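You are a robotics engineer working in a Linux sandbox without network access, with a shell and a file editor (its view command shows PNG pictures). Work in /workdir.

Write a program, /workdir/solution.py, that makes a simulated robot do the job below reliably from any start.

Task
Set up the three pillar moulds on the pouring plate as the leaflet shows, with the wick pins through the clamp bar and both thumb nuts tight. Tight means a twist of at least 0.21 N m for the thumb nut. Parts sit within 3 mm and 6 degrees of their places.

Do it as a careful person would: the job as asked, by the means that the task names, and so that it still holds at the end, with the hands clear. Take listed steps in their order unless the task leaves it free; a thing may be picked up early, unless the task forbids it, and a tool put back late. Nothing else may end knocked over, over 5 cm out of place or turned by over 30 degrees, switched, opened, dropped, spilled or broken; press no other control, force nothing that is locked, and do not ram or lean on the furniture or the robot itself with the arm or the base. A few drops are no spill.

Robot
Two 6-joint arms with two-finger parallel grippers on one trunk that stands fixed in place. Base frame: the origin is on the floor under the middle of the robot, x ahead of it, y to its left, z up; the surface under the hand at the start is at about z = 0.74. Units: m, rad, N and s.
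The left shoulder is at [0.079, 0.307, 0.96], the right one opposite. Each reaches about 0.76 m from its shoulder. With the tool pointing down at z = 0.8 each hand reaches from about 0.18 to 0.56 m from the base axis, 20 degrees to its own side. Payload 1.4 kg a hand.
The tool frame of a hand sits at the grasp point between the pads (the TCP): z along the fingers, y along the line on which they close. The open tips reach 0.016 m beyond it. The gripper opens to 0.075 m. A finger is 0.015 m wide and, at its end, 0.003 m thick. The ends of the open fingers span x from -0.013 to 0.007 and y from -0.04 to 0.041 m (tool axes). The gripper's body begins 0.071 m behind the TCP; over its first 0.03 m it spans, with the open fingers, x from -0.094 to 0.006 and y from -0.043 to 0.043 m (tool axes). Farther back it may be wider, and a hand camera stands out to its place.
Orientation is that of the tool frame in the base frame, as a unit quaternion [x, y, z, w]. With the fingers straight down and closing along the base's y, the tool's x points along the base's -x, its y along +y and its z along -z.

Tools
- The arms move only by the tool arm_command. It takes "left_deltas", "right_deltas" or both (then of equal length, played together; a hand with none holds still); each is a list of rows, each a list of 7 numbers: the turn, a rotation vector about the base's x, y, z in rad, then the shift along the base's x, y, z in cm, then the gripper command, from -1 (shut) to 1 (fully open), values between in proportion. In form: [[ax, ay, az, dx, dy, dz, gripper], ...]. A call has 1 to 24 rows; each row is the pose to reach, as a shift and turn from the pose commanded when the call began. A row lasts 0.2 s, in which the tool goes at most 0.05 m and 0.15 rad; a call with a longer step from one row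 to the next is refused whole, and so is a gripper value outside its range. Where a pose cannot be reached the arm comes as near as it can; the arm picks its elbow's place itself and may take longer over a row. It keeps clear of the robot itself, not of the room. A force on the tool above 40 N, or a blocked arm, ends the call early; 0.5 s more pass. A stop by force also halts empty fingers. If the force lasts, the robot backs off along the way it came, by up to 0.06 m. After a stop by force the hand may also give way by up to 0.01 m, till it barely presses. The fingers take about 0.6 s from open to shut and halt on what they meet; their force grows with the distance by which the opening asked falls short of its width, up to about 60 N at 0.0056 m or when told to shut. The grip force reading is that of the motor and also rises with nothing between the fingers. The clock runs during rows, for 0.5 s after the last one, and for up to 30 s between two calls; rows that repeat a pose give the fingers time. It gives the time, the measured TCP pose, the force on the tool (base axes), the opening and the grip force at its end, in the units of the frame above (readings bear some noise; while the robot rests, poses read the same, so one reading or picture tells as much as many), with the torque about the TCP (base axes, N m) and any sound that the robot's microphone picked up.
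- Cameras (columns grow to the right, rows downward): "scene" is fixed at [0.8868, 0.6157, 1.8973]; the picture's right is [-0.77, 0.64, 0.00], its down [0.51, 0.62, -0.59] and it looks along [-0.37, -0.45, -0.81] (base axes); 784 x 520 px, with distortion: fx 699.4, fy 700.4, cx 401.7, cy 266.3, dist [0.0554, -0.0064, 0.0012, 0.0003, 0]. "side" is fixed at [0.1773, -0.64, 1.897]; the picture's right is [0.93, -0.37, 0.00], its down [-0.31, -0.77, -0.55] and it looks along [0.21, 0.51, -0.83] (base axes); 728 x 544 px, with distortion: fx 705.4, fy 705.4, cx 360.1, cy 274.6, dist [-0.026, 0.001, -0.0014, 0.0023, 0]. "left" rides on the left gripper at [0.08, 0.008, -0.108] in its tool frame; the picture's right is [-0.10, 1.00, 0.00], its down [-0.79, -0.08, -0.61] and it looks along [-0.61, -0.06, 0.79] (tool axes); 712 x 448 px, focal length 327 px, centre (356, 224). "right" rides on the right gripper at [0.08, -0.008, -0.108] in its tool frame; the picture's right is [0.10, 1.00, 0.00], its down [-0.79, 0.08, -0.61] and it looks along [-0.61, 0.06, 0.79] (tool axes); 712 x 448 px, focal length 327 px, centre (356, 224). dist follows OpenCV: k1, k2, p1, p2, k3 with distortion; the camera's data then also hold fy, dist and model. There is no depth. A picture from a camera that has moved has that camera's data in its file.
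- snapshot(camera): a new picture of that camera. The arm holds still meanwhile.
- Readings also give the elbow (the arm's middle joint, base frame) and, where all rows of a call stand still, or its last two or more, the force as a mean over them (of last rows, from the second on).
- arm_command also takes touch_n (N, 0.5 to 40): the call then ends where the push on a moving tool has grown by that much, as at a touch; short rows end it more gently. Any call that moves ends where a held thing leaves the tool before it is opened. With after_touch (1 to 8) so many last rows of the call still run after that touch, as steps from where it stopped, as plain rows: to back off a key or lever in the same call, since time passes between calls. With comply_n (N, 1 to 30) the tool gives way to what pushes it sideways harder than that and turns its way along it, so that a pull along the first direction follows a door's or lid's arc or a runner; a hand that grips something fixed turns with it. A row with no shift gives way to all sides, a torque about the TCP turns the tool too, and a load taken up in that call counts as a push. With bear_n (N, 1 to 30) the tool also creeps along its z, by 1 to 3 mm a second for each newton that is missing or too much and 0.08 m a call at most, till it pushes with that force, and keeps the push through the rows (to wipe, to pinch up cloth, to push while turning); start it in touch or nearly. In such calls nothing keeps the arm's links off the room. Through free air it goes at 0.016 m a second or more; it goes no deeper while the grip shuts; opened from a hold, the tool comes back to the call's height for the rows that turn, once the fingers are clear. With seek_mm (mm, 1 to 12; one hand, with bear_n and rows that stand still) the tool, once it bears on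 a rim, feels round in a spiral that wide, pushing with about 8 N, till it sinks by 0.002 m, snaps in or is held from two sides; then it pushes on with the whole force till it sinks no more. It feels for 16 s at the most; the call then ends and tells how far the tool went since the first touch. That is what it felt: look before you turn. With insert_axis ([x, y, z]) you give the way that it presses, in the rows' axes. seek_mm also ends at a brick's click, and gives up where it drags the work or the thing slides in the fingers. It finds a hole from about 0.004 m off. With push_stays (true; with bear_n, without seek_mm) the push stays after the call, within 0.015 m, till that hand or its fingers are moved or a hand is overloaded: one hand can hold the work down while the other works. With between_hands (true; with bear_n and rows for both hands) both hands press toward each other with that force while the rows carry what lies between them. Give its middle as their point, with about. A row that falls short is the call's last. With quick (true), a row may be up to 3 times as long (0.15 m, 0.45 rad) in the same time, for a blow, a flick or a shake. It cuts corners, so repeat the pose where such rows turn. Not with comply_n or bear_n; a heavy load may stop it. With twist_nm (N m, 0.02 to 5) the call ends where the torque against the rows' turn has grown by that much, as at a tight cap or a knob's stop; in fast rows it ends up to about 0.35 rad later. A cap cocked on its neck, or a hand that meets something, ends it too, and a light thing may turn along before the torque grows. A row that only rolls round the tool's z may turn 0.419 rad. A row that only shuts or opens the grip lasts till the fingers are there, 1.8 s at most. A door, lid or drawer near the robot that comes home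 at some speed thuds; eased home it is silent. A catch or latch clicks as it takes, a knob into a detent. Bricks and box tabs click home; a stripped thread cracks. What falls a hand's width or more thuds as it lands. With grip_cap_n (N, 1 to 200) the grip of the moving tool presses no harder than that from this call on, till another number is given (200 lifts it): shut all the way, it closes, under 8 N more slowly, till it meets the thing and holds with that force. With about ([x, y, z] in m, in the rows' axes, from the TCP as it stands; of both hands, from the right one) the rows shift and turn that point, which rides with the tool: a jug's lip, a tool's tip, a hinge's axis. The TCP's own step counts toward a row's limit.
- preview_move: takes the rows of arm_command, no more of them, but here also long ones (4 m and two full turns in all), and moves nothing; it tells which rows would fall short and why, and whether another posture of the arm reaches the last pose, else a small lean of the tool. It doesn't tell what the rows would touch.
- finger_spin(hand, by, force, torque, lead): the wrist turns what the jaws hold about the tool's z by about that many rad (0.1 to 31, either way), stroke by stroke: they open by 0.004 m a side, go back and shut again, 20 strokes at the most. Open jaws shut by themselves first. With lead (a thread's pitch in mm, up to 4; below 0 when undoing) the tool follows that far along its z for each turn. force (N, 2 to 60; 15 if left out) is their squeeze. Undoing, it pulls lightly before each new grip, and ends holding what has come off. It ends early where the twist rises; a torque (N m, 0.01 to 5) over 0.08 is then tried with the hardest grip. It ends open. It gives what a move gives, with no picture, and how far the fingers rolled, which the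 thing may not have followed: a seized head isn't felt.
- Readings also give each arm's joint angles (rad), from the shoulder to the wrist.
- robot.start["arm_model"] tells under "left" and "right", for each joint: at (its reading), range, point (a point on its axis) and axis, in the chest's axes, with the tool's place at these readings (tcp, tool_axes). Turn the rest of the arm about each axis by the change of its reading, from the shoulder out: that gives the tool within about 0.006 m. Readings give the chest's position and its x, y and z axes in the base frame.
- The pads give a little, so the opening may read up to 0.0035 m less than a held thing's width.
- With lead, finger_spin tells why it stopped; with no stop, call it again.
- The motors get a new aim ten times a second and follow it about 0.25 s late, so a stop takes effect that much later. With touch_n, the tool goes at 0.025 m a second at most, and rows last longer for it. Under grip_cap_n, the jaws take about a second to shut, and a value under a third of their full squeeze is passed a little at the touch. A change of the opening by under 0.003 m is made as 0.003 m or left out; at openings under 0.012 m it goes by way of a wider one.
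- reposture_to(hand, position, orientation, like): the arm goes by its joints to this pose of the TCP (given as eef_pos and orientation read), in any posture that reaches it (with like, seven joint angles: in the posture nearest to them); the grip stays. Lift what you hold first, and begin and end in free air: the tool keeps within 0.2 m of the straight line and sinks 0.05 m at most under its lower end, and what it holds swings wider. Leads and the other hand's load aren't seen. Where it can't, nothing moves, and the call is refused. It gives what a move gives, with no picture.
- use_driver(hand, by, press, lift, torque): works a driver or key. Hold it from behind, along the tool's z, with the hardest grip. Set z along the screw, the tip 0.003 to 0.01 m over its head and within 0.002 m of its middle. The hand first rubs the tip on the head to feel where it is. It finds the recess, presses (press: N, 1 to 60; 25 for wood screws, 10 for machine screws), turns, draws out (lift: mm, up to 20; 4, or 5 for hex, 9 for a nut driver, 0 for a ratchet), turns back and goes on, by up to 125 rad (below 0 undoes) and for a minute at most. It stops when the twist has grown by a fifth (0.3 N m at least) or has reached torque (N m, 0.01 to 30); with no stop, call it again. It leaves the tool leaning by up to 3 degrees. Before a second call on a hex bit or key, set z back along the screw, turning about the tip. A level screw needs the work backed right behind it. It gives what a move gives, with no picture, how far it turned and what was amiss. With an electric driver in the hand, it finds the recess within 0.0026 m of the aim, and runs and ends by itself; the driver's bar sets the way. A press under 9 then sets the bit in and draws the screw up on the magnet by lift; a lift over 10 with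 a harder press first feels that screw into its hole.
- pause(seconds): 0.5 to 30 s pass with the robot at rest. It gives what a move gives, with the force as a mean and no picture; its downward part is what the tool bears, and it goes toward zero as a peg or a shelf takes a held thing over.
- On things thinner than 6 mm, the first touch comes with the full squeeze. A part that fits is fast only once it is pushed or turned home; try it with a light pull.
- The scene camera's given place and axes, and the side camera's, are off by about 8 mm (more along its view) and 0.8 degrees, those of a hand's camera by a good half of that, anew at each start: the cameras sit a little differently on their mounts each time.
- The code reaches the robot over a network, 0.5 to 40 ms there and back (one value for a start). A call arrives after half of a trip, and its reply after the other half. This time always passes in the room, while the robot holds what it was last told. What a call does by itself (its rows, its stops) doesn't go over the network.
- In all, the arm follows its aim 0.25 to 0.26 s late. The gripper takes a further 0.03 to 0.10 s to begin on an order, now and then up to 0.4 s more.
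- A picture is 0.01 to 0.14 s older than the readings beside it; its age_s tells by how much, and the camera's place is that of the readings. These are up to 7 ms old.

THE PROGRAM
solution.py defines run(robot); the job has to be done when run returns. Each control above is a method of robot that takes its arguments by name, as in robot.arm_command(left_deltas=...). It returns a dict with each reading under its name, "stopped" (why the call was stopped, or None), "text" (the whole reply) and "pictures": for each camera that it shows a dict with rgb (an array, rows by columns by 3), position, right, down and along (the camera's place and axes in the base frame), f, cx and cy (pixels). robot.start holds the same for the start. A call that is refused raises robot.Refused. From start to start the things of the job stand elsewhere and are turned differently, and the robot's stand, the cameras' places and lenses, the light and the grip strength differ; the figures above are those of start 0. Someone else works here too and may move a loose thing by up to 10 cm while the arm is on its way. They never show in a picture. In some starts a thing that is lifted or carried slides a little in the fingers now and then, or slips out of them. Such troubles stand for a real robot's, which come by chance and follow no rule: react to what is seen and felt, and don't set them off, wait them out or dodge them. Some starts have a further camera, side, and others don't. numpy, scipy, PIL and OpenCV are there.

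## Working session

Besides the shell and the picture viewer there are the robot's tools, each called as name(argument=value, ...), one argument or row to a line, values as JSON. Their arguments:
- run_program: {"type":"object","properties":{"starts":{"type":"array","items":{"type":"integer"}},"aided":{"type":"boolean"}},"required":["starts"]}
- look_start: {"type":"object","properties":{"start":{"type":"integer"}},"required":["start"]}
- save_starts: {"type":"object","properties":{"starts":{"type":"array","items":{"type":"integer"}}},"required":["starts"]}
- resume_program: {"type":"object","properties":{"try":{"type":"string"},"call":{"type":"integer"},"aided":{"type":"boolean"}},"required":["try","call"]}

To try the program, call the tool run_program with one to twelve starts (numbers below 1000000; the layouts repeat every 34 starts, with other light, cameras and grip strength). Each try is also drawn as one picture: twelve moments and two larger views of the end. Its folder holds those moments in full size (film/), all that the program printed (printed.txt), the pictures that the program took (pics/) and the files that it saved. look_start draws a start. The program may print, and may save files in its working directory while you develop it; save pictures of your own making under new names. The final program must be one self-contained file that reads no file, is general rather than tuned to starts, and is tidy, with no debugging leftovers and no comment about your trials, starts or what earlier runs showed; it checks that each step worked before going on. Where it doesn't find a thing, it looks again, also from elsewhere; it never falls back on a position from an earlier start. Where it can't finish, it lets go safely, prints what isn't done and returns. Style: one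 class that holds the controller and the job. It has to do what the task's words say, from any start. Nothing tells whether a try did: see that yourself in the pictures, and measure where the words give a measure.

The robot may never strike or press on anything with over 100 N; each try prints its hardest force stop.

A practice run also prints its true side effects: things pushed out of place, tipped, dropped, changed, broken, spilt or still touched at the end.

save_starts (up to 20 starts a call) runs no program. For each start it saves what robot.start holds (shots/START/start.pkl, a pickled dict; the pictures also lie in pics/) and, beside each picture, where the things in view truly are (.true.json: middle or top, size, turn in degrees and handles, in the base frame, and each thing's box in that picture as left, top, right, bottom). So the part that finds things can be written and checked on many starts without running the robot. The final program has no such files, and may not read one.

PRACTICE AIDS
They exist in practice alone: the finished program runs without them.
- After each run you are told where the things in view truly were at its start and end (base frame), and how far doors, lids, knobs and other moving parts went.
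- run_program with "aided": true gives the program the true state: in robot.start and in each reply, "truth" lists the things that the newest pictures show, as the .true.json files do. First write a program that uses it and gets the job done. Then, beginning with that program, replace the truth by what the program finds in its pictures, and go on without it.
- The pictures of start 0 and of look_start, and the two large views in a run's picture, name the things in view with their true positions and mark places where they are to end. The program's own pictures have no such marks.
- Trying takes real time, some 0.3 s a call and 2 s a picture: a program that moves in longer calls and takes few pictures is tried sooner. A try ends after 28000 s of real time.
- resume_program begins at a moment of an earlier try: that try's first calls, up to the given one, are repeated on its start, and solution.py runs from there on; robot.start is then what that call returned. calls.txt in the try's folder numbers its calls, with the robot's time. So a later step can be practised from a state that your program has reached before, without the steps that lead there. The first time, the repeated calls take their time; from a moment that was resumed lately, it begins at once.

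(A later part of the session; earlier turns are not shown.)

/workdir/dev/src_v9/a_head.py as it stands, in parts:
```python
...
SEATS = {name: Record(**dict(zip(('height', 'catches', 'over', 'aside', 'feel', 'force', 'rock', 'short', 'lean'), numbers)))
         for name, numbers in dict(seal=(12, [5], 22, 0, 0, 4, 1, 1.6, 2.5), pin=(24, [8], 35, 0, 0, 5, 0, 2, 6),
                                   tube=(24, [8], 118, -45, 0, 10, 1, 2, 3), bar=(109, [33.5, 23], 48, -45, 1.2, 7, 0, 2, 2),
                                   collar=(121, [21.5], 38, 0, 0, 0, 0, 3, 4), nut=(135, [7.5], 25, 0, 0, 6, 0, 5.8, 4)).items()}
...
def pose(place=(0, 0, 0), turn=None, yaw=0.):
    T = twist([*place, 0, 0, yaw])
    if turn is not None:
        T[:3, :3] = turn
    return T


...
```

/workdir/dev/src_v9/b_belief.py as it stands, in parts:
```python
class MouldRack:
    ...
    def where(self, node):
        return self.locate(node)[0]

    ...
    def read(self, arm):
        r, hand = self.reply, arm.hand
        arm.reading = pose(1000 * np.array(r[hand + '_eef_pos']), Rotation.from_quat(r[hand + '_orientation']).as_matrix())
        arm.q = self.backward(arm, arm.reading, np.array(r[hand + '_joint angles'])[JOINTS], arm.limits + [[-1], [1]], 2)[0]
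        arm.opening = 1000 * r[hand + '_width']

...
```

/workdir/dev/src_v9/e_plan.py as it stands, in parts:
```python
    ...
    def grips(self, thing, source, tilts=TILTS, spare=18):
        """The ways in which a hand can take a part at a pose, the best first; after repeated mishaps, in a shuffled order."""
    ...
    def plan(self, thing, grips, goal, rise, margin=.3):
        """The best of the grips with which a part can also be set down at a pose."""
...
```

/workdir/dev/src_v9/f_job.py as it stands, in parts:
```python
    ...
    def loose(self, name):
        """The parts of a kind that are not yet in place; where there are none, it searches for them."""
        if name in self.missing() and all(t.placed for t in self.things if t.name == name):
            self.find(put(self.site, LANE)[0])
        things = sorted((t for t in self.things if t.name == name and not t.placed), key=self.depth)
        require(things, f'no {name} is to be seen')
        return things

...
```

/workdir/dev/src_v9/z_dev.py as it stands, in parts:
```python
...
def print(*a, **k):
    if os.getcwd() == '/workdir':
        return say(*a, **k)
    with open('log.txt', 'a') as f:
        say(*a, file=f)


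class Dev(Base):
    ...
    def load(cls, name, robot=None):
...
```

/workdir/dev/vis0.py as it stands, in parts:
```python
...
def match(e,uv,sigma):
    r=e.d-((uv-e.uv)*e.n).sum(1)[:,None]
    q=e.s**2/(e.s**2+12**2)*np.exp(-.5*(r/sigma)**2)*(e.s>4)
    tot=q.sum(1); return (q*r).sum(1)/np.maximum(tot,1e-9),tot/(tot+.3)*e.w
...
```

```bash
cd /workdir && python3 - <<'E'
import glob, json, re
rows={}
for d in glob.glob('shots/*'):
    s=int(d.split('/')[1])
    for f in glob.glob(d+'/pics/*scene*.true.json')+glob.glob(d+'/*scene*.true.json'):
        t=json.load(open(f))
        t=t if isinstance(t,list) else t.get('things',t)
        for x in t:
            if x['name']=='pouring plate': rows.setdefault(s%34,(s,x['centre'][:2]))
for k in sorted(rows): print(k, rows[k])
E
ls runs | grep -v "^0[0-4]" | tr '\n' ' '; ls runs/059_start126 | head -30
```

```text
0 (0, [0.514, 0.046])
1 (1, [0.558, 0.18])
2 (2, [0.509, 0.18])
3 (3, [0.417, 0.254])
4 (4, [0.504, 0.202])
5 (5, [0.56, 0.183])
6 (6, [0.551, 0.145])
7 (7, [0.458, 0.067])
8 (8, [0.507, 0.189])
9 (9, [0.456, 0.097])
10 (10, [0.557, 0.148])
11 (11, [0.413, 0.242])
12 (12, [0.41, 0.125])
13 (13, [0.408, 0.23])
14 (14, [0.563, 0.041])
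15 (15, [0.565, 0.198])
16 (16, [0.552, 0.281])
17 (17, [0.553, 0.275])
18 (18, [0.51, 0.275])
19 (19, [0.5, 0.187])
20 (20, [0.465, 0.139])
21 (21, [0.455, 0.129])
22 (22, [0.458, 0.139])
23 (23, [0.565, 0.295])
24 (24, [0.515, 0.151])
25 (25, [0.414, 0.231])
26 (26, [0.511, 0.182])
27 (27, [0.466, 0.055])
28 (28, [0.508, 0.08])
29 (29, [0.411, 0.192])
30 (30, [0.413, 0.254])
31 (31, [0.458, 0.18])
32 (32, [0.508, 0.28])
33 (33, [0.464, 0.23])
050_start66 051_start68 051_start69 051_start70 051_start71 051_start72 051_start73 051_start74 051_start75 051_start76 051_start77 051_start78 051_start79 052_start74 053_start69 054_start114 054_start115 054_start116 054_start117 054_start118 054_start119 054_start120 054_start121 054_start122 054_start123 054_start124 054_start125 055_start123 056_start116 057_start116 058_start123 058_start200 058_start201 058_start202 058_start39 058_start62 059_start126 059_start127 059_start128 059_start129 059_start130 059_start131 059_start132 059_start133 059_start134 059_start135 059_start136 059_start137 060_start138 060_start139 060_start140 060_start141 060_start142 060_start143 060_start144 060_start145 060_start146 060_start147 060_start148 060_start149 calls.txt
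ck_123.pkl
ck_148.pkl
ck_173.pkl
ck_198.pkl
ck_226.pkl
ck_23.pkl
ck_254.pkl
ck_281.pkl
ck_301.pkl
ck_321.pkl
ck_342.pkl
ck_381.pkl
ck_46.pkl
ck_470.pkl
ck_606.pkl
ck_621.pkl
ck_630.pkl
ck_639.pkl
ck_76.pkl
ck_96.pkl
film
film.png
lk_101.pkl
lk_109.pkl
lk_11.pkl
lk_111.pkl
lk_119.pkl
lk_123.pkl
lk_125.pkl
```

```bash
cd /workdir && python3 - <<'E'
import re,glob,numpy as np
for f in sorted(glob.glob('runs/059_*/log.txt')):
    step=None; free={}; fin={}
    for l in open(f):
        m=re.match(r'STEP \d+ (.*)',l)
        if m: step=m.group(1)
        m=re.match(r'\s+twist (-?[\d.]+) yaw -?\d+ h (-?[\d.]+)',l)
        if m:
            side=step.split()[0]; t,h=float(m.group(1)),float(m.group(2))
            if 'run down' in step and h>2: free.setdefault(side,[]).append(t)
            if 'run down' not in step: fin.setdefault(side,{})[step]=t
    print(f[5:17], {s:(round(np.median(free[s]),2), round(max(free[s]),2), list(fin[s].values())) for s in free})
E
for d in runs/*/; do s=${d##*start}; s=${s%/}; case $((s%34)) in 1|5|6|10|14|15|16|17|18|23|32) ls $d/ck_*.pkl >/dev/null 2>&1 && echo -n "$d($((s%34))) ";; esac; done 2>/dev/null; cat dev/fake.py | head -40
```

```text
059_start126 {'left': (np.float64(0.03), 0.07, [0.35, 0.47]), 'right': (np.float64(0.03), 0.1, [0.57])}
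059_start127 {'left': (np.float64(0.03), 0.07, [0.47, 0.59]), 'right': (np.float64(0.03), 0.08, [0.48])}
059_start128 {'left': (np.float64(0.04), 0.06, [0.34, 0.43]), 'right': (np.float64(0.03), 0.09, [0.34])}
059_start129 {'left': (np.float64(0.05), 0.07, [0.34, 0.34]), 'right': (np.float64(0.05), 0.07, [0.35])}
059_start130 {'left': (np.float64(0.0), 0.04, [0.4, 0.34]), 'right': (np.float64(0.03), 0.08, [0.39])}
059_start131 {'left': (np.float64(0.05), 0.06, [0.46, 0.49]), 'right': (np.float64(0.03), 0.09, [0.45])}
059_start132 {'left': (np.float64(0.05), 0.07, [0.46, 0.41]), 'right': (np.float64(0.02), 0.07, [0.52])}
059_start133 {'left': (np.float64(0.03), 0.08, [0.36, 0.45]), 'right': (np.float64(0.04), 0.06, [0.35])}
059_start134 {'left': (np.float64(0.04), 0.06, [0.41, 0.61]), 'right': (np.float64(0.01), 0.07, [0.47])}
059_start135 {'left': (np.float64(0.02), 0.08, [0.34, 0.42]), 'right': (np.float64(0.03), 0.06, [0.33])}
059_start136 {'left': (np.float64(0.02), 0.07, [0.43, 0.34]), 'right': (np.float64(0.06), 0.1, [0.41])}
059_start137 {'left': (np.float64(0.03), 0.06, [0.37, 0.34]), 'right': (np.float64(0.04), 0.06, [0.41])}
runs/042_start10/(10) runs/042_start14/(14) runs/042_start15/(15) runs/043_start14/(14) runs/043_start15/(15) runs/044_start1/(1) runs/044_start10/(10) runs/044_start14/(14) runs/044_start15/(15) runs/044_start18/(18) runs/049_start39/(5) runs/049_start40/(6) runs/049_start44/(10) runs/049_start48/(14) runs/049_start50/(16) runs/049_start51/(17) runs/049_start57/(23) runs/049_start66/(32) runs/051_start69/(1) runs/051_start73/(5) runs/051_start74/(6) runs/051_start78/(10) runs/053_start69/(1) runs/056_start116/(14) runs/057_start116/(14) runs/058_start202/(32) runs/058_start39/(5) runs/059_start134/(32) runs/059_start137/(1) """Offline smoke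 test: perfect kinematics, no pictures."""
import sys,json,glob; sys.path.insert(0,'/workdir/dev')
from t2 import layout
exec(''.join(open(f).read() for f in sorted(glob.glob('/workdir/src/[a-z]_*.py'))))
import collections,inspect
names=collections.Counter(l.split('def ')[1].split('(')[0] for f in sorted(glob.glob('/workdir/src/[b-y]_*.py')) for l in open(f) if l.startswith('    def '))
assert max(names.values())==1,names.most_common(2)
FRICTION*=0; STIFFNESS=STIFFNESS*1e9
class Robot:
    class Refused(Exception): pass
    def __init__(s,start): s.start=start; s.r={k:v for k,v in start.items() if k!='pictures'}; s.r['stopped']=None; s.n=0; s.low=99
    def reposture_to(s,**k): s.r=dict(s.r,stopped=None); return s.r
    def arm_command(s,left_deltas=None,right_deltas=None,**o):
        m=s.m; hand='left' if left_deltas else 'right'; arm=m.arms[hand]; rows=np.array(left_deltas or right_deltas)
        assert len(rows)<=24 and np.abs(rows[:,6]).max()<=1
        P=np.array([moved(arm.aim,np.r_[10*r[3:6],r[:3]]) for r in rows]); st=gap(np.r_[[arm.aim],P[:-1]],P); k=3 if o.get('quick') else 1
        assert np.linalg.norm(st[:,:3],axis=1).max()<=50*k and np.linalg.norm(st[:,3:],axis=1).max()<=.15*k
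        q=arm.q
        for T in P: q,miss=m.backward(arm,T,q,arm.limits,8)
        r=s.r=dict(s.r); T=m.forward(arm,q)[0]
        r[hand+'_eef_pos']=T[:3,3]/1000; r[hand+'_orientation']=Rotation.from_matrix(T[:3,:3]).as_quat(); j=np.zeros(7); j[JOINTS]=q; r[hand+'_joint angles']=j
        w=(rows[-1,6]+1)/2*OPEN; r[hand+'_wrist_torque']=[0,0,0]; r[hand+'_ft_force']=[0,0,0]
        r[hand+'_finger_force']=5
        if w<1:
            p=put(T,PAD[None])[0]; t=arm.load or m.aimed; w=t.shape.width-.5
            if t.placed and t.name=='thumb nut':
                t.T[2,3]+=gap(arm.reading,T)[5]*1.25/2/np.pi; r[hand+'_wrist_torque']=[0,0,max(0,(130.2-t.T[2,3])*2)]
                if 'twist_nm' in o and t.T[2,3]<130.1: t.T[2,3]=130.1; r['stopped']='the torque grew'
                else: r['stopped']=None
        else: r['stopped']=None
        r[hand+'_width']=w/1000; r['time_s']=round(r['time_s']+.2*len(rows)+.5,1); s.n+=1
        return r
class Fake(Base):
    def look(s,arm):
        for t in s.things: t.score=1.
        return Record(aligned=True)
    def survey(s): pass
    def screw(s,nut,*a): s.aimed=nut; super().screw(nut,*a)
    def approach(s,t,p):
        s.aimed=t
```

```bash
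cd /workdir && cat > dev/pullcost.py <<'E'
import sys,glob,re
exec(''.join(open(f).read() for f in sorted(glob.glob('/workdir/src/[a-z]_*.py'))))
from multiprocessing import Pool
def one(d):
    ck=min(glob.glob(f'runs/{d}/ck_*.pkl'),key=lambda f:int(re.findall(r'ck_(\d+)',f)[0]))
    try:
        self=Dev.load(ck)
        bar, way = self.loose('clamp bar')[0], SEATS['bar']
        def cost(pull):
            W = self.where(self.plate) @ pose([0, 5 - pull, 0])
            return self.plan(bar, self.grips(bar, W @ pose([0, -115, 0])), W @ pose([0, 0, way.height]), way.over).cost
        c=np.array([cost(p) for p in range(0,73,4)])
        best=3+np.argmin((c+np.arange(0,73,4)/40)[3:])
        return f"{d} L{int(d.split('start')[1])%34} {self.where(self.plate)[:2,3].round()} best {4*best if c[0]==np.inf else 0} "+' '.join('-' if x==np.inf else f'{x:.1f}' for x in c)
    except Exception as e:
        return f'{d} {e!r}'
ds='042_start10 042_start14 042_start15 044_start1 044_start15 044_start18 049_start39 049_start40 049_start44 049_start48 049_start50 049_start51 049_start57 049_start66 051_start69 051_start73 051_start74 051_start78 057_start116 058_start202 058_start39 059_start134 059_start137'.split()
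with Pool(4) as p:
    for l in p.imap(one,ds): say(l)
E
nproc; OMP_NUM_THREADS=1 timeout 550 python3 dev/pullcost.py
```

```text
2
042_start10 L10 [559. 147.] best 60 - - - - - - - - 4.6 4.1 3.8 3.4 2.9 2.8 2.7 2.3 2.2 2.2 2.1
042_start14 L14 [572.  39.] best 48 - - - - - 4.7 4.4 4.3 4.2 4.0 3.4 3.0 2.9 2.8 2.8 2.7 2.7 2.5 2.4
042_start15 L15 [563. 195.] best 72 - - - - - - - - - - - - 4.3 3.6 3.5 3.0 2.4 2.2 1.6
044_start1 L1 [546. 184.] best 44 - - - - 3.6 3.0 2.9 2.8 2.4 2.3 2.2 1.8 1.7 1.6 1.6 1.5 1.5 1.4 1.4
044_start15 L15 [567. 188.] best 72 - - - - - - - - - - - - 4.3 3.6 3.5 3.0 2.4 2.2 1.6
044_start18 L18 [501. 283.] best 0 1.6 1.5 1.4 1.4 1.4 1.3 1.3 1.2 1.2 1.2 1.2 1.1 1.1 1.1 1.1 1.1 1.1 1.1 1.0
049_start39 L5 [554. 181.] best 56 - - - - - - - 3.5 3.0 2.9 2.8 2.4 2.3 2.2 1.7 1.6 1.6 1.5 1.5
049_start40 L6 [544. 153.] best 52 - - - - - - - 4.1 2.7 2.3 2.2 2.1 2.1 1.8 1.7 1.7 1.6 1.6 1.5
049_start44 L10 [558. 148.] best 64 - - - - - - - - 4.8 4.2 3.9 3.5 3.0 2.9 2.8 2.4 2.3 2.2 2.2
049_start48 L14 [571.  43.] best 48 - - - - - 4.6 4.4 4.3 4.2 3.9 3.3 3.0 2.9 2.8 2.7 2.7 2.7 2.5 2.4
049_start50 L16 [563. 286.] best 60 - - - - - - - - - - - - - - - 1.6 1.6 1.5 1.5
049_start51 L17 [538. 265.] best 36 - - - - - - - - 3.1 1.6 1.5 1.5 1.4 1.4 1.3 1.3 1.3 1.3 1.2
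049_start57 L23 [557. 301.] best 56 - - - - - - - - - - - - - 2.3 1.6 1.5 1.4 1.4 1.3
049_start66 L32 [513. 281.] best 36 - - - - - 2.2 2.1 2.1 1.6 1.4 1.4 1.3 1.3 1.3 1.3 1.2 1.2 1.2 1.2
051_start69 L1 [546. 181.] best 48 - - - - 3.7 3.5 2.9 2.8 2.5 2.3 2.2 2.2 1.7 1.6 1.6 1.5 1.5 1.4 1.4
051_start73 L5 [553. 185.] best 52 - - - - - - - 3.5 3.0 2.9 2.5 2.3 2.3 1.7 1.6 1.6 1.5 1.5 1.4
051_start74 L6 [539. 153.] best 48 - - 3.5 2.8 2.7 2.6 2.5 2.3 2.2 2.1 2.0 2.0 1.8 1.7 1.6 1.6 1.6 1.5 1.5
051_start78 L10 [562. 149.] best 64 - - - - - - - - 4.7 4.2 3.9 3.5 2.9 2.8 2.7 2.4 2.3 2.2 2.2
057_start116 RuntimeError('no clamp bar is to be seen')
058_start202 L32 [515. 279.] best 20 - - - - - 1.6 1.6 1.5 1.5 1.4 1.4 1.4 1.3 1.3 1.3 1.3 1.2 1.2 1.2
058_start39 L5 [553. 184.] best 56 - - - - - - - 3.5 3.0 2.9 2.5 2.4 2.3 2.2 1.7 1.6 1.5 1.5 1.5
059_start134 L32 [510. 280.] best 16 - - - 2.3 1.6 1.6 1.5 1.4 1.4 1.4 1.3 1.3 1.3 1.2 1.2 1.2 1.2 1.2 1.2
059_start137 L1 [546. 180.] best 48 - - - - - 3.5 2.9 2.8 2.5 2.3 2.2 2.2 1.7 1.6 1.6 1.5 1.5 1.4 1.4
```

run_program(
  starts=[150,151,152,153,154,155,156,157,158,159,160,161],
)

```text
start 150: the program ran to its end; ended at 1164 s after 659 calls; force stops 0; side effects: none; picture: runs/061_start150/film.png
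truly, at the start (base frame, m): pouring plate middle [0.563, 0.041, 0.822], turned -91.0 degrees; hexagon seal middle [0.507, 0.272, 0.761], turned -91.0 degrees; wick pin middle [0.609, 0.36, 0.805], turned -91.0 degrees; hexagon mould tube middle [0.398, -0.186, 0.793], turned -91.0 degrees; round seal middle [0.407, 0.274, 0.761], turned -91.0 degrees; wick pin middle [0.509, 0.362, 0.805], turned -91.0 degrees; round mould tube middle [0.598, -0.19, 0.793], turned -91.0 degrees; square seal middle [0.607, 0.27, 0.761], turned -91.0 degrees; wick pin middle [0.409, 0.364, 0.805], turned -91.0 degrees; square mould tube middle [0.498, -0.188, 0.793], turned -91.0 degrees; clamp bar middle [0.413, 0.044, 0.757], turned -91.0 degrees; nylon collar middle [0.397, -0.276, 0.755], turned -91.0 degrees; nylon collar middle [0.462, -0.277, 0.755], turned -91.0 degrees; thumb nut middle [0.532, -0.278, 0.758], turned -91.0 degrees; thumb nut middle [0.602, -0.28, 0.758], turned -91.0 degrees; pillar mould work board middle [0.503, 0.042, 0.745], turned -91.0 degrees
truly, at the end (base frame, m): pouring plate middle [0.523, 0.042, 0.822], turned -90.0 degrees; hexagon seal middle [0.523, 0.119, 0.773], turned -90.0 degrees; wick pin middle [0.523, -0.036, 0.829], turned -132.0 degrees; hexagon mould tube middle [0.523, 0.119, 0.817], turned -31.0 degrees; round seal middle [0.523, 0.042, 0.773], turned -124.0 degrees; wick pin middle [0.523, 0.042, 0.829], turned -136.0 degrees; round mould tube middle [0.523, 0.042, 0.817], turned -86.0 degrees; square seal middle [0.523, -0.036, 0.773], turned -91.0 degrees; wick pin middle [0.522, 0.12, 0.829], turned -161.0 degrees; square mould tube middle [0.524, -0.036, 0.817], turned -91.0 degrees; clamp bar middle [0.523, 0.042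, 0.866], turned -90.0 degrees; nylon collar middle [0.522, 0.171, 0.876], turned -40.0 degrees; nylon collar middle [0.524, -0.088, 0.876], turned -54.0 degrees; thumb nut middle [0.522, 0.172, 0.888], turned -89.0 degrees; thumb nut middle [0.523, -0.088, 0.888], turned -37.0 degrees

start 151: the program ran to its end; ended at 1088 s after 610 calls; force stops 0; side effects: none; picture: runs/061_start151/film.png
truly, at the start (base frame, m): pouring plate middle [0.565, 0.198, 0.822], turned -93.0 degrees; hexagon seal middle [0.515, 0.431, 0.761], turned -93.0 degrees; wick pin middle [0.619, 0.516, 0.805], turned -93.0 degrees; hexagon mould tube middle [0.395, -0.024, 0.793], turned -93.0 degrees; round seal middle [0.415, 0.435, 0.761], turned -93.0 degrees; wick pin middle [0.519, 0.521, 0.805], turned -93.0 degrees; round mould tube middle [0.594, -0.033, 0.793], turned -93.0 degrees; square seal middle [0.615, 0.426, 0.761], turned -93.0 degrees; wick pin middle [0.419, 0.525, 0.805], turned -93.0 degrees; square mould tube middle [0.494, -0.029, 0.793], turned -93.0 degrees; clamp bar middle [0.415, 0.205, 0.757], turned -93.0 degrees; nylon collar middle [0.391, -0.114, 0.755], turned -93.0 degrees; nylon collar middle [0.455, -0.117, 0.755], turned -93.0 degrees; thumb nut middle [0.525, -0.12, 0.758], turned -93.0 degrees; thumb nut middle [0.595, -0.123, 0.758], turned -93.0 degrees; pillar mould work board middle [0.505, 0.201, 0.745], turned -93.0 degrees
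truly, at the end (base frame, m): pouring plate middle [0.5, 0.2, 0.822], turned -91.0 degrees; hexagon seal middle [0.502, 0.279, 0.773], turned -92.0 degrees; wick pin middle [0.499, 0.123, 0.829], turned -123.0 degrees; hexagon mould tube middle [0.502, 0.278, 0.817], turned -92.0 degrees; round seal middle [0.501, 0.201, 0.773], turned -67.0 degrees; wick pin middle [0.5, 0.201, 0.829], turned -141.0 degrees; round mould tube middle [0.5, 0.201, 0.817], turned -89.0 degrees; square seal middle [0.499, 0.123, 0.773], turned -91.0 degrees; wick pin middle [0.502, 0.279, 0.829], turned -165.0 degrees; square mould tube middle [0.499, 0.122, 0.817], turned -92.0 degrees; clamp bar middle [0.501, 0.2, 0.866], turned 89.0 degrees; nylon collar middle [0.504, 0.33, 0.876], turned -41.0 degrees; nylon collar middle [0.497, 0.07, 0.876], turned -76.0 degrees; thumb nut middle [0.503, 0.33, 0.888], turned -87.0 degrees; thumb nut middle [0.498, 0.07, 0.888], turned -48.0 degrees

start 152: the program ran to its end; ended at 1207 s after 682 calls; force stops 0; side effects: none; picture: runs/061_start152/film.png
truly, at the start (base frame, m): pouring plate middle [0.552, 0.281, 0.822], turned -89.0 degrees; hexagon seal middle [0.486, 0.509, 0.761], turned -89.0 degrees; wick pin middle [0.584, 0.602, 0.805], turned -89.0 degrees; hexagon mould tube middle [0.398, 0.047, 0.793], turned -89.0 degrees; round seal middle [0.386, 0.506, 0.761], turned -89.0 degrees; wick pin middle [0.484, 0.599, 0.805], turned -89.0 degrees; round mould tube middle [0.598, 0.052, 0.793], turned -89.0 degrees; square seal middle [0.586, 0.512, 0.761], turned -89.0 degrees; wick pin middle [0.384, 0.596, 0.805], turned -89.0 degrees; square mould tube middle [0.498, 0.049, 0.793], turned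 -89.0 degrees; clamp bar middle [0.43, 0.312, 0.757], turned -84.0 degrees; nylon collar middle [0.401, -0.043, 0.755], turned -89.0 degrees; nylon collar middle [0.465, -0.042, 0.755], turned -89.0 degrees; thumb nut middle [0.535, -0.04, 0.758], turned -89.0 degrees; thumb nut middle [0.605, -0.038, 0.758], turned -89.0 degrees; pillar mould work board middle [0.492, 0.279, 0.745], turned -89.0 degrees
truly, at the end (base frame, m): pouring plate middle [0.496, 0.28, 0.822], turned -88.0 degrees; hexagon seal middle [0.493, 0.358, 0.773], turned -88.0 degrees; wick pin middle [0.499, 0.202, 0.829], turned -123.0 degrees; hexagon mould tube middle [0.493, 0.358, 0.817], turned -90.0 degrees; round seal middle [0.496, 0.281, 0.773], turned -178.0 degrees; wick pin middle [0.496, 0.281, 0.829], turned -107.0 degrees; round mould tube middle [0.496, 0.281, 0.817], turned -59.0 degrees; square seal middle [0.499, 0.202, 0.773], turned -88.0 degrees; wick pin middle [0.493, 0.358, 0.829], turned -173.0 degrees; square mould tube middle [0.499, 0.202, 0.817], turned -89.0 degrees; clamp bar middle [0.496, 0.28, 0.866], turned 92.0 degrees; nylon collar middle [0.491, 0.41, 0.876], turned -28.0 degrees; nylon collar middle [0.501, 0.15, 0.876], turned -59.0 degrees; thumb nut middle [0.491, 0.41, 0.888], turned -148.0 degrees; thumb nut middle [0.501, 0.15, 0.888], turned -35.0 degrees; pillar mould work board middle [0.492, 0.279, 0.745], turned -89.0 degrees

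start 153: the program ran to its end; ended at 1121 s after 665 calls; force stops 0; side effects: none; picture: runs/061_start153/film.png
truly, at the start (base frame, m): pouring plate middle [0.553, 0.274, 0.822], turned -90.0 degrees; hexagon seal middle [0.491, 0.504, 0.761], turned -90.0 degrees; wick pin middle [0.59, 0.595, 0.805], turned -90.0 degrees; hexagon mould tube middle [0.394, 0.043, 0.793], turned -90.0 degrees; round seal middle [0.391, 0.503, 0.761], turned -90.0 degrees; wick pin middle [0.49, 0.594, 0.805], turned -90.0 degrees; round mould tube middle [0.594, 0.045, 0.793], turned -90.0 degrees; square seal middle [0.591, 0.505, 0.761], turned -90.0 degrees; wick pin middle [0.39, 0.593, 0.805], turned -90.0 degrees; square mould tube middle [0.494, 0.044, 0.793], turned -90.0 degrees; clamp bar middle [0.466, 0.279, 0.757], turned 91.0 degrees; nylon collar middle [0.395, -0.047, 0.755], turned -90.0 degrees; nylon collar middle [0.46, -0.046, 0.755], turned -90.0 degrees; thumb nut middle [0.53, -0.046, 0.758], turned -90.0 degrees; thumb nut middle [0.6, -0.045, 0.758], turned -90.0 degrees; pillar mould work board middle [0.493, 0.274, 0.745], turned -90.0 degrees
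truly, at the end (base frame, m): pouring plate middle [0.528, 0.275, 0.822], turned -89.0 degrees; hexagon seal middle [0.527, 0.353, 0.773], turned -89.0 degrees; wick pin middle [0.528, 0.197, 0.829], turned -127.0 degrees; hexagon mould tube middle [0.527, 0.353, 0.817], turned -90.0 degrees; round seal middle [0.527, 0.275, 0.773], turned -74.0 degrees; wick pin middle [0.527, 0.275, 0.829], turned -128.0 degrees; round mould tube middle [0.527, 0.274, 0.817], turned -69.0 degrees; square seal middle [0.529, 0.197, 0.773], turned -90.0 degrees; wick pin middle [0.527, 0.353, 0.829], turned 176.0 degrees; square mould tube middle [0.529, 0.197, 0.817], turned -90.0 degrees; clamp bar middle [0.528, 0.274, 0.866], turned -90.0 degrees; nylon collar middle [0.527, 0.404, 0.876], turned -39.0 degrees; nylon collar middle [0.529, 0.145, 0.876], turned -61.0 degrees; thumb nut middle [0.526, 0.405, 0.888], turned -33.0 degrees; thumb nut middle [0.529, 0.145, 0.888], turned -91.0 degrees; pillar mould work board middle [0.493, 0.274, 0.745], turned -90.0 degrees

start 154: the program ran to its end; ended at 1014 s after 603 calls; force stops 0; side effects: none; picture: runs/061_start154/film.png
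truly, at the start (base frame, m): pouring plate middle [0.51, 0.275, 0.822], turned -89.0 degrees; hexagon seal middle [0.448, 0.505, 0.761], turned -89.0 degrees; wick pin middle [0.547, 0.595, 0.805], turned -89.0 degrees; hexagon mould tube middle [0.352, 0.044, 0.793], turned -89.0 degrees; round seal middle [0.348, 0.504, 0.761], turned -89.0 degrees; wick pin middle [0.447, 0.595, 0.805], turned -89.0 degrees; round mould tube middle [0.552, 0.046, 0.793], turned -89.0 degrees; square seal middle [0.548, 0.505, 0.761], turned -89.0 degrees; wick pin middle [0.347, 0.594, 0.805], turned -89.0 degrees; square mould tube middle [0.452, 0.045, 0.793], turned -89.0 degrees; clamp bar middle [0.365, 0.229, 0.757], turned 60.0 degrees; nylon collar middle [0.353, -0.046, 0.755], turned -89.0 degrees; nylon collar middle [0.418, -0.046, 0.755], turned -89.0 degrees; thumb nut middle [0.488, -0.045, 0.758], turned -89.0 degrees; thumb nut middle [0.558, -0.044, 0.758], turned -89.0 degrees; pillar mould work board middle [0.45, 0.275, 0.745], turned -89.0 degrees
truly, at the end (base frame, m): pouring plate middle [0.508, 0.276, 0.822], turned -90.0 degrees; hexagon seal middle [0.508, 0.354, 0.773], turned -150.0 degrees; wick pin middle [0.508, 0.197, 0.829], turned -133.0 degrees; hexagon mould tube middle [0.508, 0.354, 0.817], turned -151.0 degrees; round seal middle [0.508, 0.276, 0.773], turned -170.0 degrees; wick pin middle [0.508, 0.275, 0.829], turned -124.0 degrees; round mould tube middle [0.508, 0.276, 0.817], turned -64.0 degrees; square seal middle [0.508, 0.198, 0.773], turned -91.0 degrees; wick pin middle [0.508, 0.354, 0.829], turned 169.0 degrees; square mould tube middle [0.508, 0.198, 0.817], turned -91.0 degrees; clamp bar middle [0.508, 0.276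, 0.866], turned 90.0 degrees; nylon collar middle [0.509, 0.406, 0.876], turned -21.0 degrees; nylon collar middle [0.508, 0.146, 0.876], turned -62.0 degrees; thumb nut middle [0.508, 0.406, 0.888], turned -93.0 degrees; thumb nut middle [0.508, 0.146, 0.888], turned -42.0 degrees; pillar mould work board middle [0.45, 0.275, 0.745], turned -89.0 degrees

start 155: the program ran to its end; ended at 1079 s after 615 calls; force stops 0; side effects: none; picture: runs/061_start155/film.png
truly, at the start (base frame, m): pouring plate middle [0.5, 0.187, 0.822], turned -88.0 degrees; hexagon seal middle [0.432, 0.415, 0.761], turned -88.0 degrees; wick pin middle [0.529, 0.508, 0.805], turned -88.0 degrees; hexagon mould tube middle [0.347, -0.048, 0.793], turned -88.0 degrees; round seal middle [0.332, 0.412, 0.761], turned -88.0 degrees; wick pin middle [0.429, 0.505, 0.805], turned -88.0 degrees; round mould tube middle [0.547, -0.041, 0.793], turned -88.0 degrees; square seal middle [0.532, 0.419, 0.761], turned -88.0 degrees; wick pin middle [0.329, 0.502, 0.805], turned -88.0 degrees; square mould tube middle [0.447, -0.045, 0.793], turned -88.0 degrees; clamp bar middle [0.371, 0.149, 0.757], turned -92.0 degrees; nylon collar middle [0.35, -0.138, 0.755], turned -88.0 degrees; nylon collar middle [0.415, -0.136, 0.755], turned -88.0 degrees; thumb nut middle [0.485, -0.133, 0.758], turned -88.0 degrees; thumb nut middle [0.555, -0.131, 0.758], turned -88.0 degrees; pillar mould work board middle [0.44, 0.185, 0.745], turned -88.0 degrees
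truly, at the end (base frame, m): pouring plate middle [0.5, 0.187, 0.822], turned -88.0 degrees; hexagon seal middle [0.496, 0.265, 0.773], turned -148.0 degrees; wick pin middle [0.502, 0.109, 0.829], turned -138.0 degrees; hexagon mould tube middle [0.496, 0.264, 0.817], turned -89.0 degrees; round seal middle [0.5, 0.187, 0.773], turned 152.0 degrees; wick pin middle [0.499, 0.186, 0.829], turned -134.0 degrees; round mould tube middle [0.5, 0.187, 0.817], turned -69.0 degrees; square seal middle [0.502, 0.109, 0.773], turned -89.0 degrees; wick pin middle [0.496, 0.265, 0.829], turned 150.0 degrees; square mould tube middle [0.502, 0.109, 0.817], turned -89.0 degrees; clamp bar middle [0.5, 0.187, 0.866], turned 92.0 degrees; nylon collar middle [0.496, 0.317, 0.876], turned -25.0 degrees; nylon collar middle [0.504, 0.057, 0.876], turned -67.0 degrees; thumb nut middle [0.495, 0.317, 0.888], turned -31.0 degrees; thumb nut middle [0.504, 0.057, 0.888], turned -59.0 degrees; pillar mould work board middle [0.44, 0.185, 0.745], turned -88.0 degrees

start 156: the program ran to its end; ended at 1168 s after 657 calls; force stops 0; side effects: none; picture: runs/061_start156/film.png
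truly, at the start (base frame, m): pouring plate middle [0.465, 0.139, 0.822], turned -92.0 degrees; hexagon seal middle [0.412, 0.371, 0.761], turned -92.0 degrees; wick pin middle [0.515, 0.458, 0.805], turned -92.0 degrees; hexagon mould tube middle [0.297, -0.085, 0.793], turned -92.0 degrees; round seal middle [0.312, 0.374, 0.761], turned -92.0 degrees; wick pin middle [0.415, 0.461, 0.805], turned -92.0 degrees; round mould tube middle [0.497, -0.092, 0.793], turned -92.0 degrees; square seal middle [0.512, 0.368, 0.761], turned -92.0 degrees; wick pin middle [0.315, 0.464, 0.805], turned -92.0 degrees; square mould tube middle [0.397, -0.089, 0.793], turned -92.0 degrees; clamp bar middle [0.315, 0.144, 0.757], turned -92.0 degrees; nylon collar middle [0.294, -0.175, 0.755], turned -92.0 degrees; nylon collar middle [0.359, -0.177, 0.755], turned -92.0 degrees; thumb nut middle [0.429, -0.18, 0.758], turned -92.0 degrees; thumb nut middle [0.499, -0.182, 0.758], turned -92.0 degrees; lavender pane middle [0.553, 0.62, 0.807], turned -90.0 degrees
truly, at the end (base frame, m): pouring plate middle [0.463, 0.14, 0.822], turned -94.0 degrees; hexagon seal middle [0.469, 0.218, 0.773], turned -154.0 degrees; wick pin middle [0.458, 0.063, 0.829], turned -146.0 degrees; hexagon mould tube middle [0.469, 0.218, 0.817], turned -94.0 degrees; round seal middle [0.463, 0.14, 0.773], turned 164.0 degrees; wick pin middle [0.463, 0.14, 0.829], turned -142.0 degrees; round mould tube middle [0.463, 0.14, 0.817], turned -74.0 degrees; square seal middle [0.458, 0.062, 0.773], turned -94.0 degrees; wick pin middle [0.469, 0.218, 0.828], turned 130.0 degrees; square mould tube middle [0.458, 0.062, 0.817], turned -5.0 degrees; clamp bar middle [0.463, 0.141, 0.869], turned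 -94.0 degrees; nylon collar middle [0.471, 0.271, 0.875], turned -18.0 degrees; nylon collar middle [0.42, -0.055, 0.755], turned 18.0 degrees; thumb nut middle [0.472, 0.27, 0.887], turned -79.0 degrees; thumb nut middle [0.455, 0.011, 0.888], turned 126.0 degrees; lavender pane middle [0.553, 0.62, 0.807], turned -90.0 degrees

start 157: the program ran to its end; ended at 1134 s after 607 calls; force stops 0; side effects: none; picture: runs/061_start157/film.png
truly, at the start (base frame, m): pouring plate middle [0.455, 0.129, 0.822], turned -89.0 degrees; hexagon seal middle [0.391, 0.358, 0.761], turned -89.0 degrees; wick pin middle [0.489, 0.45, 0.805], turned -89.0 degrees; hexagon mould tube middle [0.3, -0.104, 0.793], turned -89.0 degrees; round seal middle [0.291, 0.356, 0.761], turned -89.0 degrees; wick pin middle [0.389, 0.448, 0.805], turned -89.0 degrees; round mould tube middle [0.5, -0.1, 0.793], turned -89.0 degrees; square seal middle [0.491, 0.36, 0.761], turned -89.0 degrees; wick pin middle [0.289, 0.446, 0.805], turned -89.0 degrees; square mould tube middle [0.4, -0.102, 0.793], turned -89.0 degrees; clamp bar middle [0.305, 0.127, 0.757], turned -89.0 degrees; nylon collar middle [0.301, -0.194, 0.755], turned -89.0 degrees; nylon collar middle [0.366, -0.192, 0.755], turned -89.0 degrees; thumb nut middle [0.436, -0.191, 0.758], turned -89.0 degrees; thumb nut middle [0.506, -0.19, 0.758], turned -89.0 degrees; pillar mould work board middle [0.395, 0.128, 0.745], turned -89.0 degrees
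truly, at the end (base frame, m): pouring plate middle [0.455, 0.129, 0.822], turned -89.0 degrees; hexagon seal middle [0.454, 0.207, 0.773], turned -150.0 degrees; wick pin middle [0.457, 0.051, 0.829], turned -129.0 degrees; hexagon mould tube middle [0.454, 0.207, 0.817], turned -90.0 degrees; round seal middle [0.454, 0.13, 0.773], turned 161.0 degrees; wick pin middle [0.454, 0.13, 0.829], turned -156.0 degrees; round mould tube middle [0.455, 0.13, 0.817], turned -70.0 degrees; square seal middle [0.457, 0.051, 0.773], turned -89.0 degrees; wick pin middle [0.454, 0.207, 0.829], turned 154.0 degrees; square mould tube middle [0.457, 0.051, 0.817], turned 0.0 degrees; clamp bar middle [0.455, 0.13, 0.866], turned -89.0 degrees; nylon collar middle [0.454, 0.259, 0.876], turned -29.0 degrees; nylon collar middle [0.457, -0.001, 0.876], turned -25.0 degrees; thumb nut middle [0.453, 0.259, 0.888], turned -52.0 degrees; thumb nut middle [0.457, -0.001, 0.888], turned -49.0 degrees; lavender pane middle [0.553, 0.62, 0.807], turned -90.0 degrees

start 158: the program ran to its end; ended at 1090 s after 598 calls; force stops 0; side effects: none; picture: runs/061_start158/film.png
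truly, at the start (base frame, m): pouring plate middle [0.458, 0.139, 0.822], turned -90.0 degrees; hexagon seal middle [0.4, 0.37, 0.761], turned -90.0 degrees; wick pin middle [0.501, 0.459, 0.805], turned -90.0 degrees; hexagon mould tube middle [0.296, -0.089, 0.793], turned -90.0 degrees; round seal middle [0.3, 0.371, 0.761], turned -90.0 degrees; wick pin middle [0.401, 0.46, 0.805], turned -90.0 degrees; round mould tube middle [0.496, -0.091, 0.793], turned -90.0 degrees; square seal middle [0.5, 0.369, 0.761], turned -90.0 degrees; wick pin middle [0.301, 0.461, 0.805], turned -90.0 degrees; square mould tube middle [0.396, -0.09, 0.793], turned -90.0 degrees; clamp bar middle [0.308, 0.14, 0.757], turned -90.0 degrees; nylon collar middle [0.296, -0.179, 0.755], turned -90.0 degrees; nylon collar middle [0.361, -0.18, 0.755], turned -90.0 degrees; thumb nut middle [0.431, -0.18, 0.758], turned -90.0 degrees; thumb nut middle [0.501, -0.181, 0.758], turned -90.0 degrees; lavender pane middle [0.553, 0.62, 0.807], turned -90.0 degrees
truly, at the end (base frame, m): pouring plate middle [0.458, 0.14, 0.822], turned -90.0 degrees; hexagon seal middle [0.459, 0.218, 0.773], turned -151.0 degrees; wick pin middle [0.458, 0.062, 0.829], turned -130.0 degrees; hexagon mould tube middle [0.459, 0.218, 0.817], turned -91.0 degrees; round seal middle [0.458, 0.139, 0.773], turned 177.0 degrees; wick pin middle [0.458, 0.139, 0.829], turned -144.0 degrees; round mould tube middle [0.457, 0.139, 0.817], turned -72.0 degrees; square seal middle [0.458, 0.061, 0.773], turned -91.0 degrees; wick pin middle [0.459, 0.219, 0.829], turned 147.0 degrees; square mould tube middle [0.458, 0.061, 0.817], turned -2.0 degrees; clamp bar middle [0.458, 0.14, 0.866], turned -91.0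 degrees; nylon collar middle [0.46, 0.269, 0.876], turned -21.0 degrees; nylon collar middle [0.458, 0.01, 0.876], turned -69.0 degrees; thumb nut middle [0.459, 0.27, 0.888], turned -88.0 degrees; thumb nut middle [0.457, 0.01, 0.888], turned -38.0 degrees; lavender pane middle [0.553, 0.62, 0.807], turned -90.0 degrees

start 159: the program ran to its end; ended at 1127 s after 647 calls; force stops 0; side effects: none; picture: runs/061_start159/film.png
truly, at the start (base frame, m): pouring plate middle [0.565, 0.295, 0.822], turned -92.0 degrees; hexagon seal middle [0.511, 0.526, 0.761], turned -92.0 degrees; wick pin middle [0.614, 0.613, 0.805], turned -92.0 degrees; hexagon mould tube middle [0.398, 0.069, 0.793], turned -92.0 degrees; round seal middle [0.411, 0.529, 0.761], turned -92.0 degrees; wick pin middle [0.514, 0.616, 0.805], turned -92.0 degrees; round mould tube middle [0.598, 0.063, 0.793], turned -92.0 degrees; square seal middle [0.611, 0.523, 0.761], turned -92.0 degrees; wick pin middle [0.414, 0.619, 0.805], turned -92.0 degrees; square mould tube middle [0.498, 0.066, 0.793], turned -92.0 degrees; clamp bar middle [0.441, 0.269, 0.757], turned -73.0 degrees; nylon collar middle [0.395, -0.021, 0.755], turned -92.0 degrees; nylon collar middle [0.46, -0.023, 0.755], turned -92.0 degrees; thumb nut middle [0.53, -0.025, 0.758], turned -92.0 degrees; thumb nut middle [0.6, -0.027, 0.758], turned -92.0 degrees; pillar mould work board middle [0.505, 0.296, 0.745], turned -92.0 degrees
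truly, at the end (base frame, m): pouring plate middle [0.514, 0.296, 0.822], turned -92.0 degrees; hexagon seal middle [0.517, 0.374, 0.773], turned -93.0 degrees; wick pin middle [0.51, 0.218, 0.829], turned -113.0 degrees; hexagon mould tube middle [0.517, 0.374, 0.817], turned -34.0 degrees; round seal middle [0.513, 0.297, 0.773], turned -70.0 degrees; wick pin middle [0.513, 0.297, 0.829], turned -123.0 degrees; round mould tube middle [0.513, 0.297, 0.817], turned -81.0 degrees; square seal middle [0.511, 0.218, 0.773], turned -93.0 degrees; wick pin middle [0.517, 0.374, 0.829], turned -178.0 degrees; square mould tube middle [0.511, 0.218, 0.817], turned -93.0 degrees; clamp bar middle [0.514, 0.296, 0.866], turned -93.0 degrees; nylon collar middle [0.52, 0.426, 0.876], turned -29.0 degrees; nylon collar middle [0.508, 0.166, 0.876], turned -74.0 degrees; thumb nut middle [0.519, 0.426, 0.888], turned -65.0 degrees; thumb nut middle [0.509, 0.166, 0.888], turned -42.0 degrees; pillar mould work board middle [0.505, 0.296, 0.745], turned -92.0 degrees

start 160: the program ran to its end; ended at 1074 s after 647 calls; force stops 0; side effects: none; picture: runs/061_start160/film.png
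truly, at the start (base frame, m): pouring plate middle [0.515, 0.151, 0.822], turned -91.0 degrees; hexagon seal middle [0.461, 0.382, 0.761], turned -91.0 degrees; wick pin middle [0.564, 0.47, 0.805], turned -91.0 degrees; hexagon mould tube middle [0.349, -0.075, 0.793], turned -91.0 degrees; round seal middle [0.361, 0.385, 0.761], turned -91.0 degrees; wick pin middle [0.464, 0.472, 0.805], turned -91.0 degrees; round mould tube middle [0.549, -0.08, 0.793], turned -91.0 degrees; square seal middle [0.561, 0.38, 0.761], turned -91.0 degrees; wick pin middle [0.364, 0.475, 0.805], turned -91.0 degrees; square mould tube middle [0.449, -0.078, 0.793], turned -91.0 degrees; clamp bar middle [0.365, 0.155, 0.757], turned -91.0 degrees; nylon collar middle [0.347, -0.165, 0.755], turned -91.0 degrees; nylon collar middle [0.412, -0.167, 0.755], turned -91.0 degrees; thumb nut middle [0.482, -0.168, 0.758], turned -91.0 degrees; thumb nut middle [0.552, -0.17, 0.758], turned -91.0 degrees; lavender pane middle [0.603, 0.62, 0.807], turned -90.0 degrees
truly, at the end (base frame, m): pouring plate middle [0.515, 0.151, 0.822], turned -92.0 degrees; hexagon seal middle [0.517, 0.229, 0.773], turned -151.0 degrees; wick pin middle [0.512, 0.074, 0.829], turned -142.0 degrees; hexagon mould tube middle [0.517, 0.229, 0.817], turned -92.0 degrees; round seal middle [0.515, 0.151, 0.773], turned 141.0 degrees; wick pin middle [0.515, 0.151, 0.829], turned -132.0 degrees; round mould tube middle [0.514, 0.152, 0.817], turned -84.0 degrees; square seal middle [0.512, 0.073, 0.773], turned -92.0 degrees; wick pin middle [0.518, 0.23, 0.829], turned 137.0 degrees; square mould tube middle [0.512, 0.074, 0.817], turned -92.0 degrees; clamp bar middle [0.515, 0.152, 0.866], turned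 -92.0 degrees; nylon collar middle [0.52, 0.281, 0.876], turned -67.0 degrees; nylon collar middle [0.512, 0.021, 0.876], turned -68.0 degrees; thumb nut middle [0.519, 0.281, 0.888], turned -59.0 degrees; thumb nut middle [0.511, 0.021, 0.888], turned -89.0 degrees

start 161: the program ran to its end; ended at 998 s after 569 calls; force stops 0; side effects: none; picture: runs/061_start161/film.png
truly, at the start (base frame, m): pouring plate middle [0.414, 0.231, 0.822], turned -91.0 degrees; hexagon seal middle [0.357, 0.461, 0.761], turned -91.0 degrees; wick pin middle [0.458, 0.55, 0.805], turned -91.0 degrees; hexagon mould tube middle [0.252, 0.003, 0.793], turned -91.0 degrees; round seal middle [0.257, 0.463, 0.761], turned -91.0 degrees; wick pin middle [0.358, 0.551, 0.805], turned -91.0 degrees; round mould tube middle [0.452, 0.0, 0.793], turned -91.0 degrees; square seal middle [0.457, 0.46, 0.761], turned -91.0 degrees; wick pin middle [0.258, 0.553, 0.805], turned -91.0 degrees; square mould tube middle [0.352, 0.001, 0.793], turned -91.0 degrees; clamp bar middle [0.264, 0.232, 0.757], turned -91.0 degrees; nylon collar middle [0.251, -0.087, 0.755], turned -91.0 degrees; nylon collar middle [0.316, -0.088, 0.755], turned -91.0 degrees; thumb nut middle [0.386, -0.089, 0.758], turned -91.0 degrees; thumb nut middle [0.456, -0.09, 0.758], turned -91.0 degrees; pillar mould work board middle [0.354, 0.231, 0.745], turned -91.0 degrees
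truly, at the end (base frame, m): pouring plate middle [0.414, 0.231, 0.822], turned -91.0 degrees; hexagon seal middle [0.414, 0.309, 0.773], turned -151.0 degrees; wick pin middle [0.412, 0.153, 0.829], turned -173.0 degrees; hexagon mould tube middle [0.414, 0.308, 0.817], turned -91.0 degrees; round seal middle [0.413, 0.23, 0.773], turned -82.0 degrees; wick pin middle [0.413, 0.23, 0.829], turned -139.0 degrees; round mould tube middle [0.413, 0.23, 0.817], turned -104.0 degrees; square seal middle [0.412, 0.153, 0.773], turned -91.0 degrees; wick pin middle [0.414, 0.309, 0.829], turned -168.0 degrees; square mould tube middle [0.412, 0.152, 0.817], turned 179.0 degrees; clamp bar middle [0.414, 0.231, 0.866], turned -91.0 degrees; nylon collar middle [0.416, 0.36, 0.876], turned 66.0 degrees; nylon collar middle [0.412, 0.1, 0.876], turned -37.0 degrees; thumb nut middle [0.415, 0.361, 0.888], turned -28.0 degrees; thumb nut middle [0.412, 0.101, 0.888], turned -84.0 degrees; pillar mould work board middle [0.354, 0.232, 0.745], turned -91.0 degrees
```

```bash
cd /workdir; for s in $(seq 150 161); do [ -s runs/061_start$s/printed.txt ] && echo "== $s: $(head -5 runs/061_start$s/printed.txt)"; done; ls runs/061_start156/pics/*.png | sed 's/.*\///; s/.png//' | tr '\n' ' '; echo; awk '{printf "%s:%s:%s ", $1,$2,substr($4,1,3)}' runs/061_start156/calls.txt | tr ' ' '\n' | grep sna | tr '\n' ' '
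```

```text
000_left 000_right 000_scene 000_side 004_left 007_left 009_left 012_left 015_left 018_left 021_left 023_left 030_right 033_right 036_right 040_left 043_left 050_left 053_left 063_left 068_left 072_left 074_left 081_left 083_left 091_left 096_left 100_left 102_left 110_left 112_left 120_left 124_left 128_left 130_left 138_left 140_left 144_left 149_left 152_left 155_left 162_left 165_left 169_left 173_left 176_left 178_left 188_left 190_left 194_left 198_left 200_left 203_left 209_left 213_left 216_left 224_left 228_left 231_left 233_left 239_left 244_left 246_left 250_left 254_left 256_left 259_left 267_left 271_left 273_left 284_left 288_left 290_left 293_left 299_left 301_left 315_left 319_left 321_left 323_left 330_left 332_left 336_left 340_left 344_right 346_right 348_right 350_right 352_right 359_right 361_right 368_right 372_right 377_left 379_left 388_left 390_left 394_left 398_left 401_right 403_right 411_right 413_right 417_right 421_right 426_left 433_left 438_left 446_left 451_left 456_left 461_left 467_left 474_left 479_left 485_left 490_left 495_left 500_left 502_left 507_right 514_right 520_right 525_right 531_right 536_right 541_right 546_right 552_right 557_right 562_right 567_right 572_right 578_right 583_right 588_right 593_right 599_right 605_right 611_left 617_left 623_left 630_left 642_left 651_left 657_right 670_right 684_right 688_right 697_right 703_left 712_left 
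3:8.5:sna 5:16.4:sna 7:19.6:sna 9:29.4:sna 11:37.7:sna 13:43.6:sna 15:50.4:sna 17:55.3:sna 21:68.4:sna 23:74.0:sna 25:80.4:sna 28:90.5:sna 30:92.8:sna 36:106.9:sna 38:108.7:sna 47:120.6:sna 51:124.9:sna 54:133.2:sna 56:135.3:sna 62:148.3:sna 64:150.2:sna 71:159.8:sna 75:164.1:sna 78:171.8:sna 80:173.8:sna 87:187.2:sna 89:189.2:sna 96:199.1:sna 100:203.5:sna 103:212.6:sna 105:214.3:sna 112:229.6:sna 114:231.8:sna 118:235.9:sna 122:240.1:sna 125:249.0:sna 127:250.8:sna 134:263.2:sna 136:265.7:sna 140:270.5:sna 144:275.0:sna 146:281.3:sna 148:283.2:sna 157:298.9:sna 159:301.2:sna 163:305.5:sna 167:309.9:sna 169:313.8:sna 171:316.0:sna 177:327.4:sna 181:332.3:sna 183:333.9:sna 191:344.9:sna 195:349.3:sna 197:355.2:sna 199:357.2:sna 205:369.7:sna 209:374.6:sna 211:375.9:sna 215:383.4:sna 219:388.0:sna 221:392.5:sna 223:394.4:sna 231:407.4:sna 235:412.2:sna 237:413.6:sna 247:426.2:sna 251:430.8:sna 253:436.4:sna 255:438.4:sna 261:447.2:sna 263:450.3:sna 276:470.2:sna 280:474.1:sna 282:479.4:sna 284:481.4:sna 290:496.7:sna 292:498.5:sna 296:503.1:sna 300:507.8:sna 303:517.9:sna 305:519.7:sna 307:522.7:sna 309:526.6:sna 311:528.5:sna 318:538.4:sna 320:540.3:sna 326:546.5:sna 330:550.7:sna 335:567.7:sna 337:569.5:sna 345:586.9:sna 347:588.5:sna 351:592.7:sna 355:596.8:sna 358:607.0:sna 360:608.9:sna 367:619.5:sna 369:621.5:sna 373:625.9:sna 377:630.5:sna 381:642.9:sna 388:657.7:sna 393:670.5:sna 400:682.2:sna 405:692.6:sna 410:703.5:sna 415:714.2:sna 420:725.0:sna 427:736.8:sna 432:746.9:sna 437:757.8:sna 442:768.2:sna 447:778.9:sna 452:791.1:sna 454:793.3:sna 458:806.8:sna 465:818.3:sna 471:830.3:sna 476:839.5:sna 481:848.9:sna 486:860.3:sna 491:871.9:sna 496:881.3:sna 501:892.4:sna 506:903.3:sna 511:914.1:sna 516:924.4:sna 521:935.0:sna 526:946.3:sna 531:956.8:sna 536:967.5:sna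 541:978.0:sna 546:989.8:sna 552:1000.4:sna 558:1013.2:sna 564:1027.5:sna 570:1038.9:sna 576:1050.6:sna 588:1067.6:sna 597:1076.0:sna 603:1091.0:sna 615:1107.3:sna 629:1124.1:sna 633:1131.7:sna 642:1141.0:sna 647:1154.7:sna 656:1163.8:sna 
```

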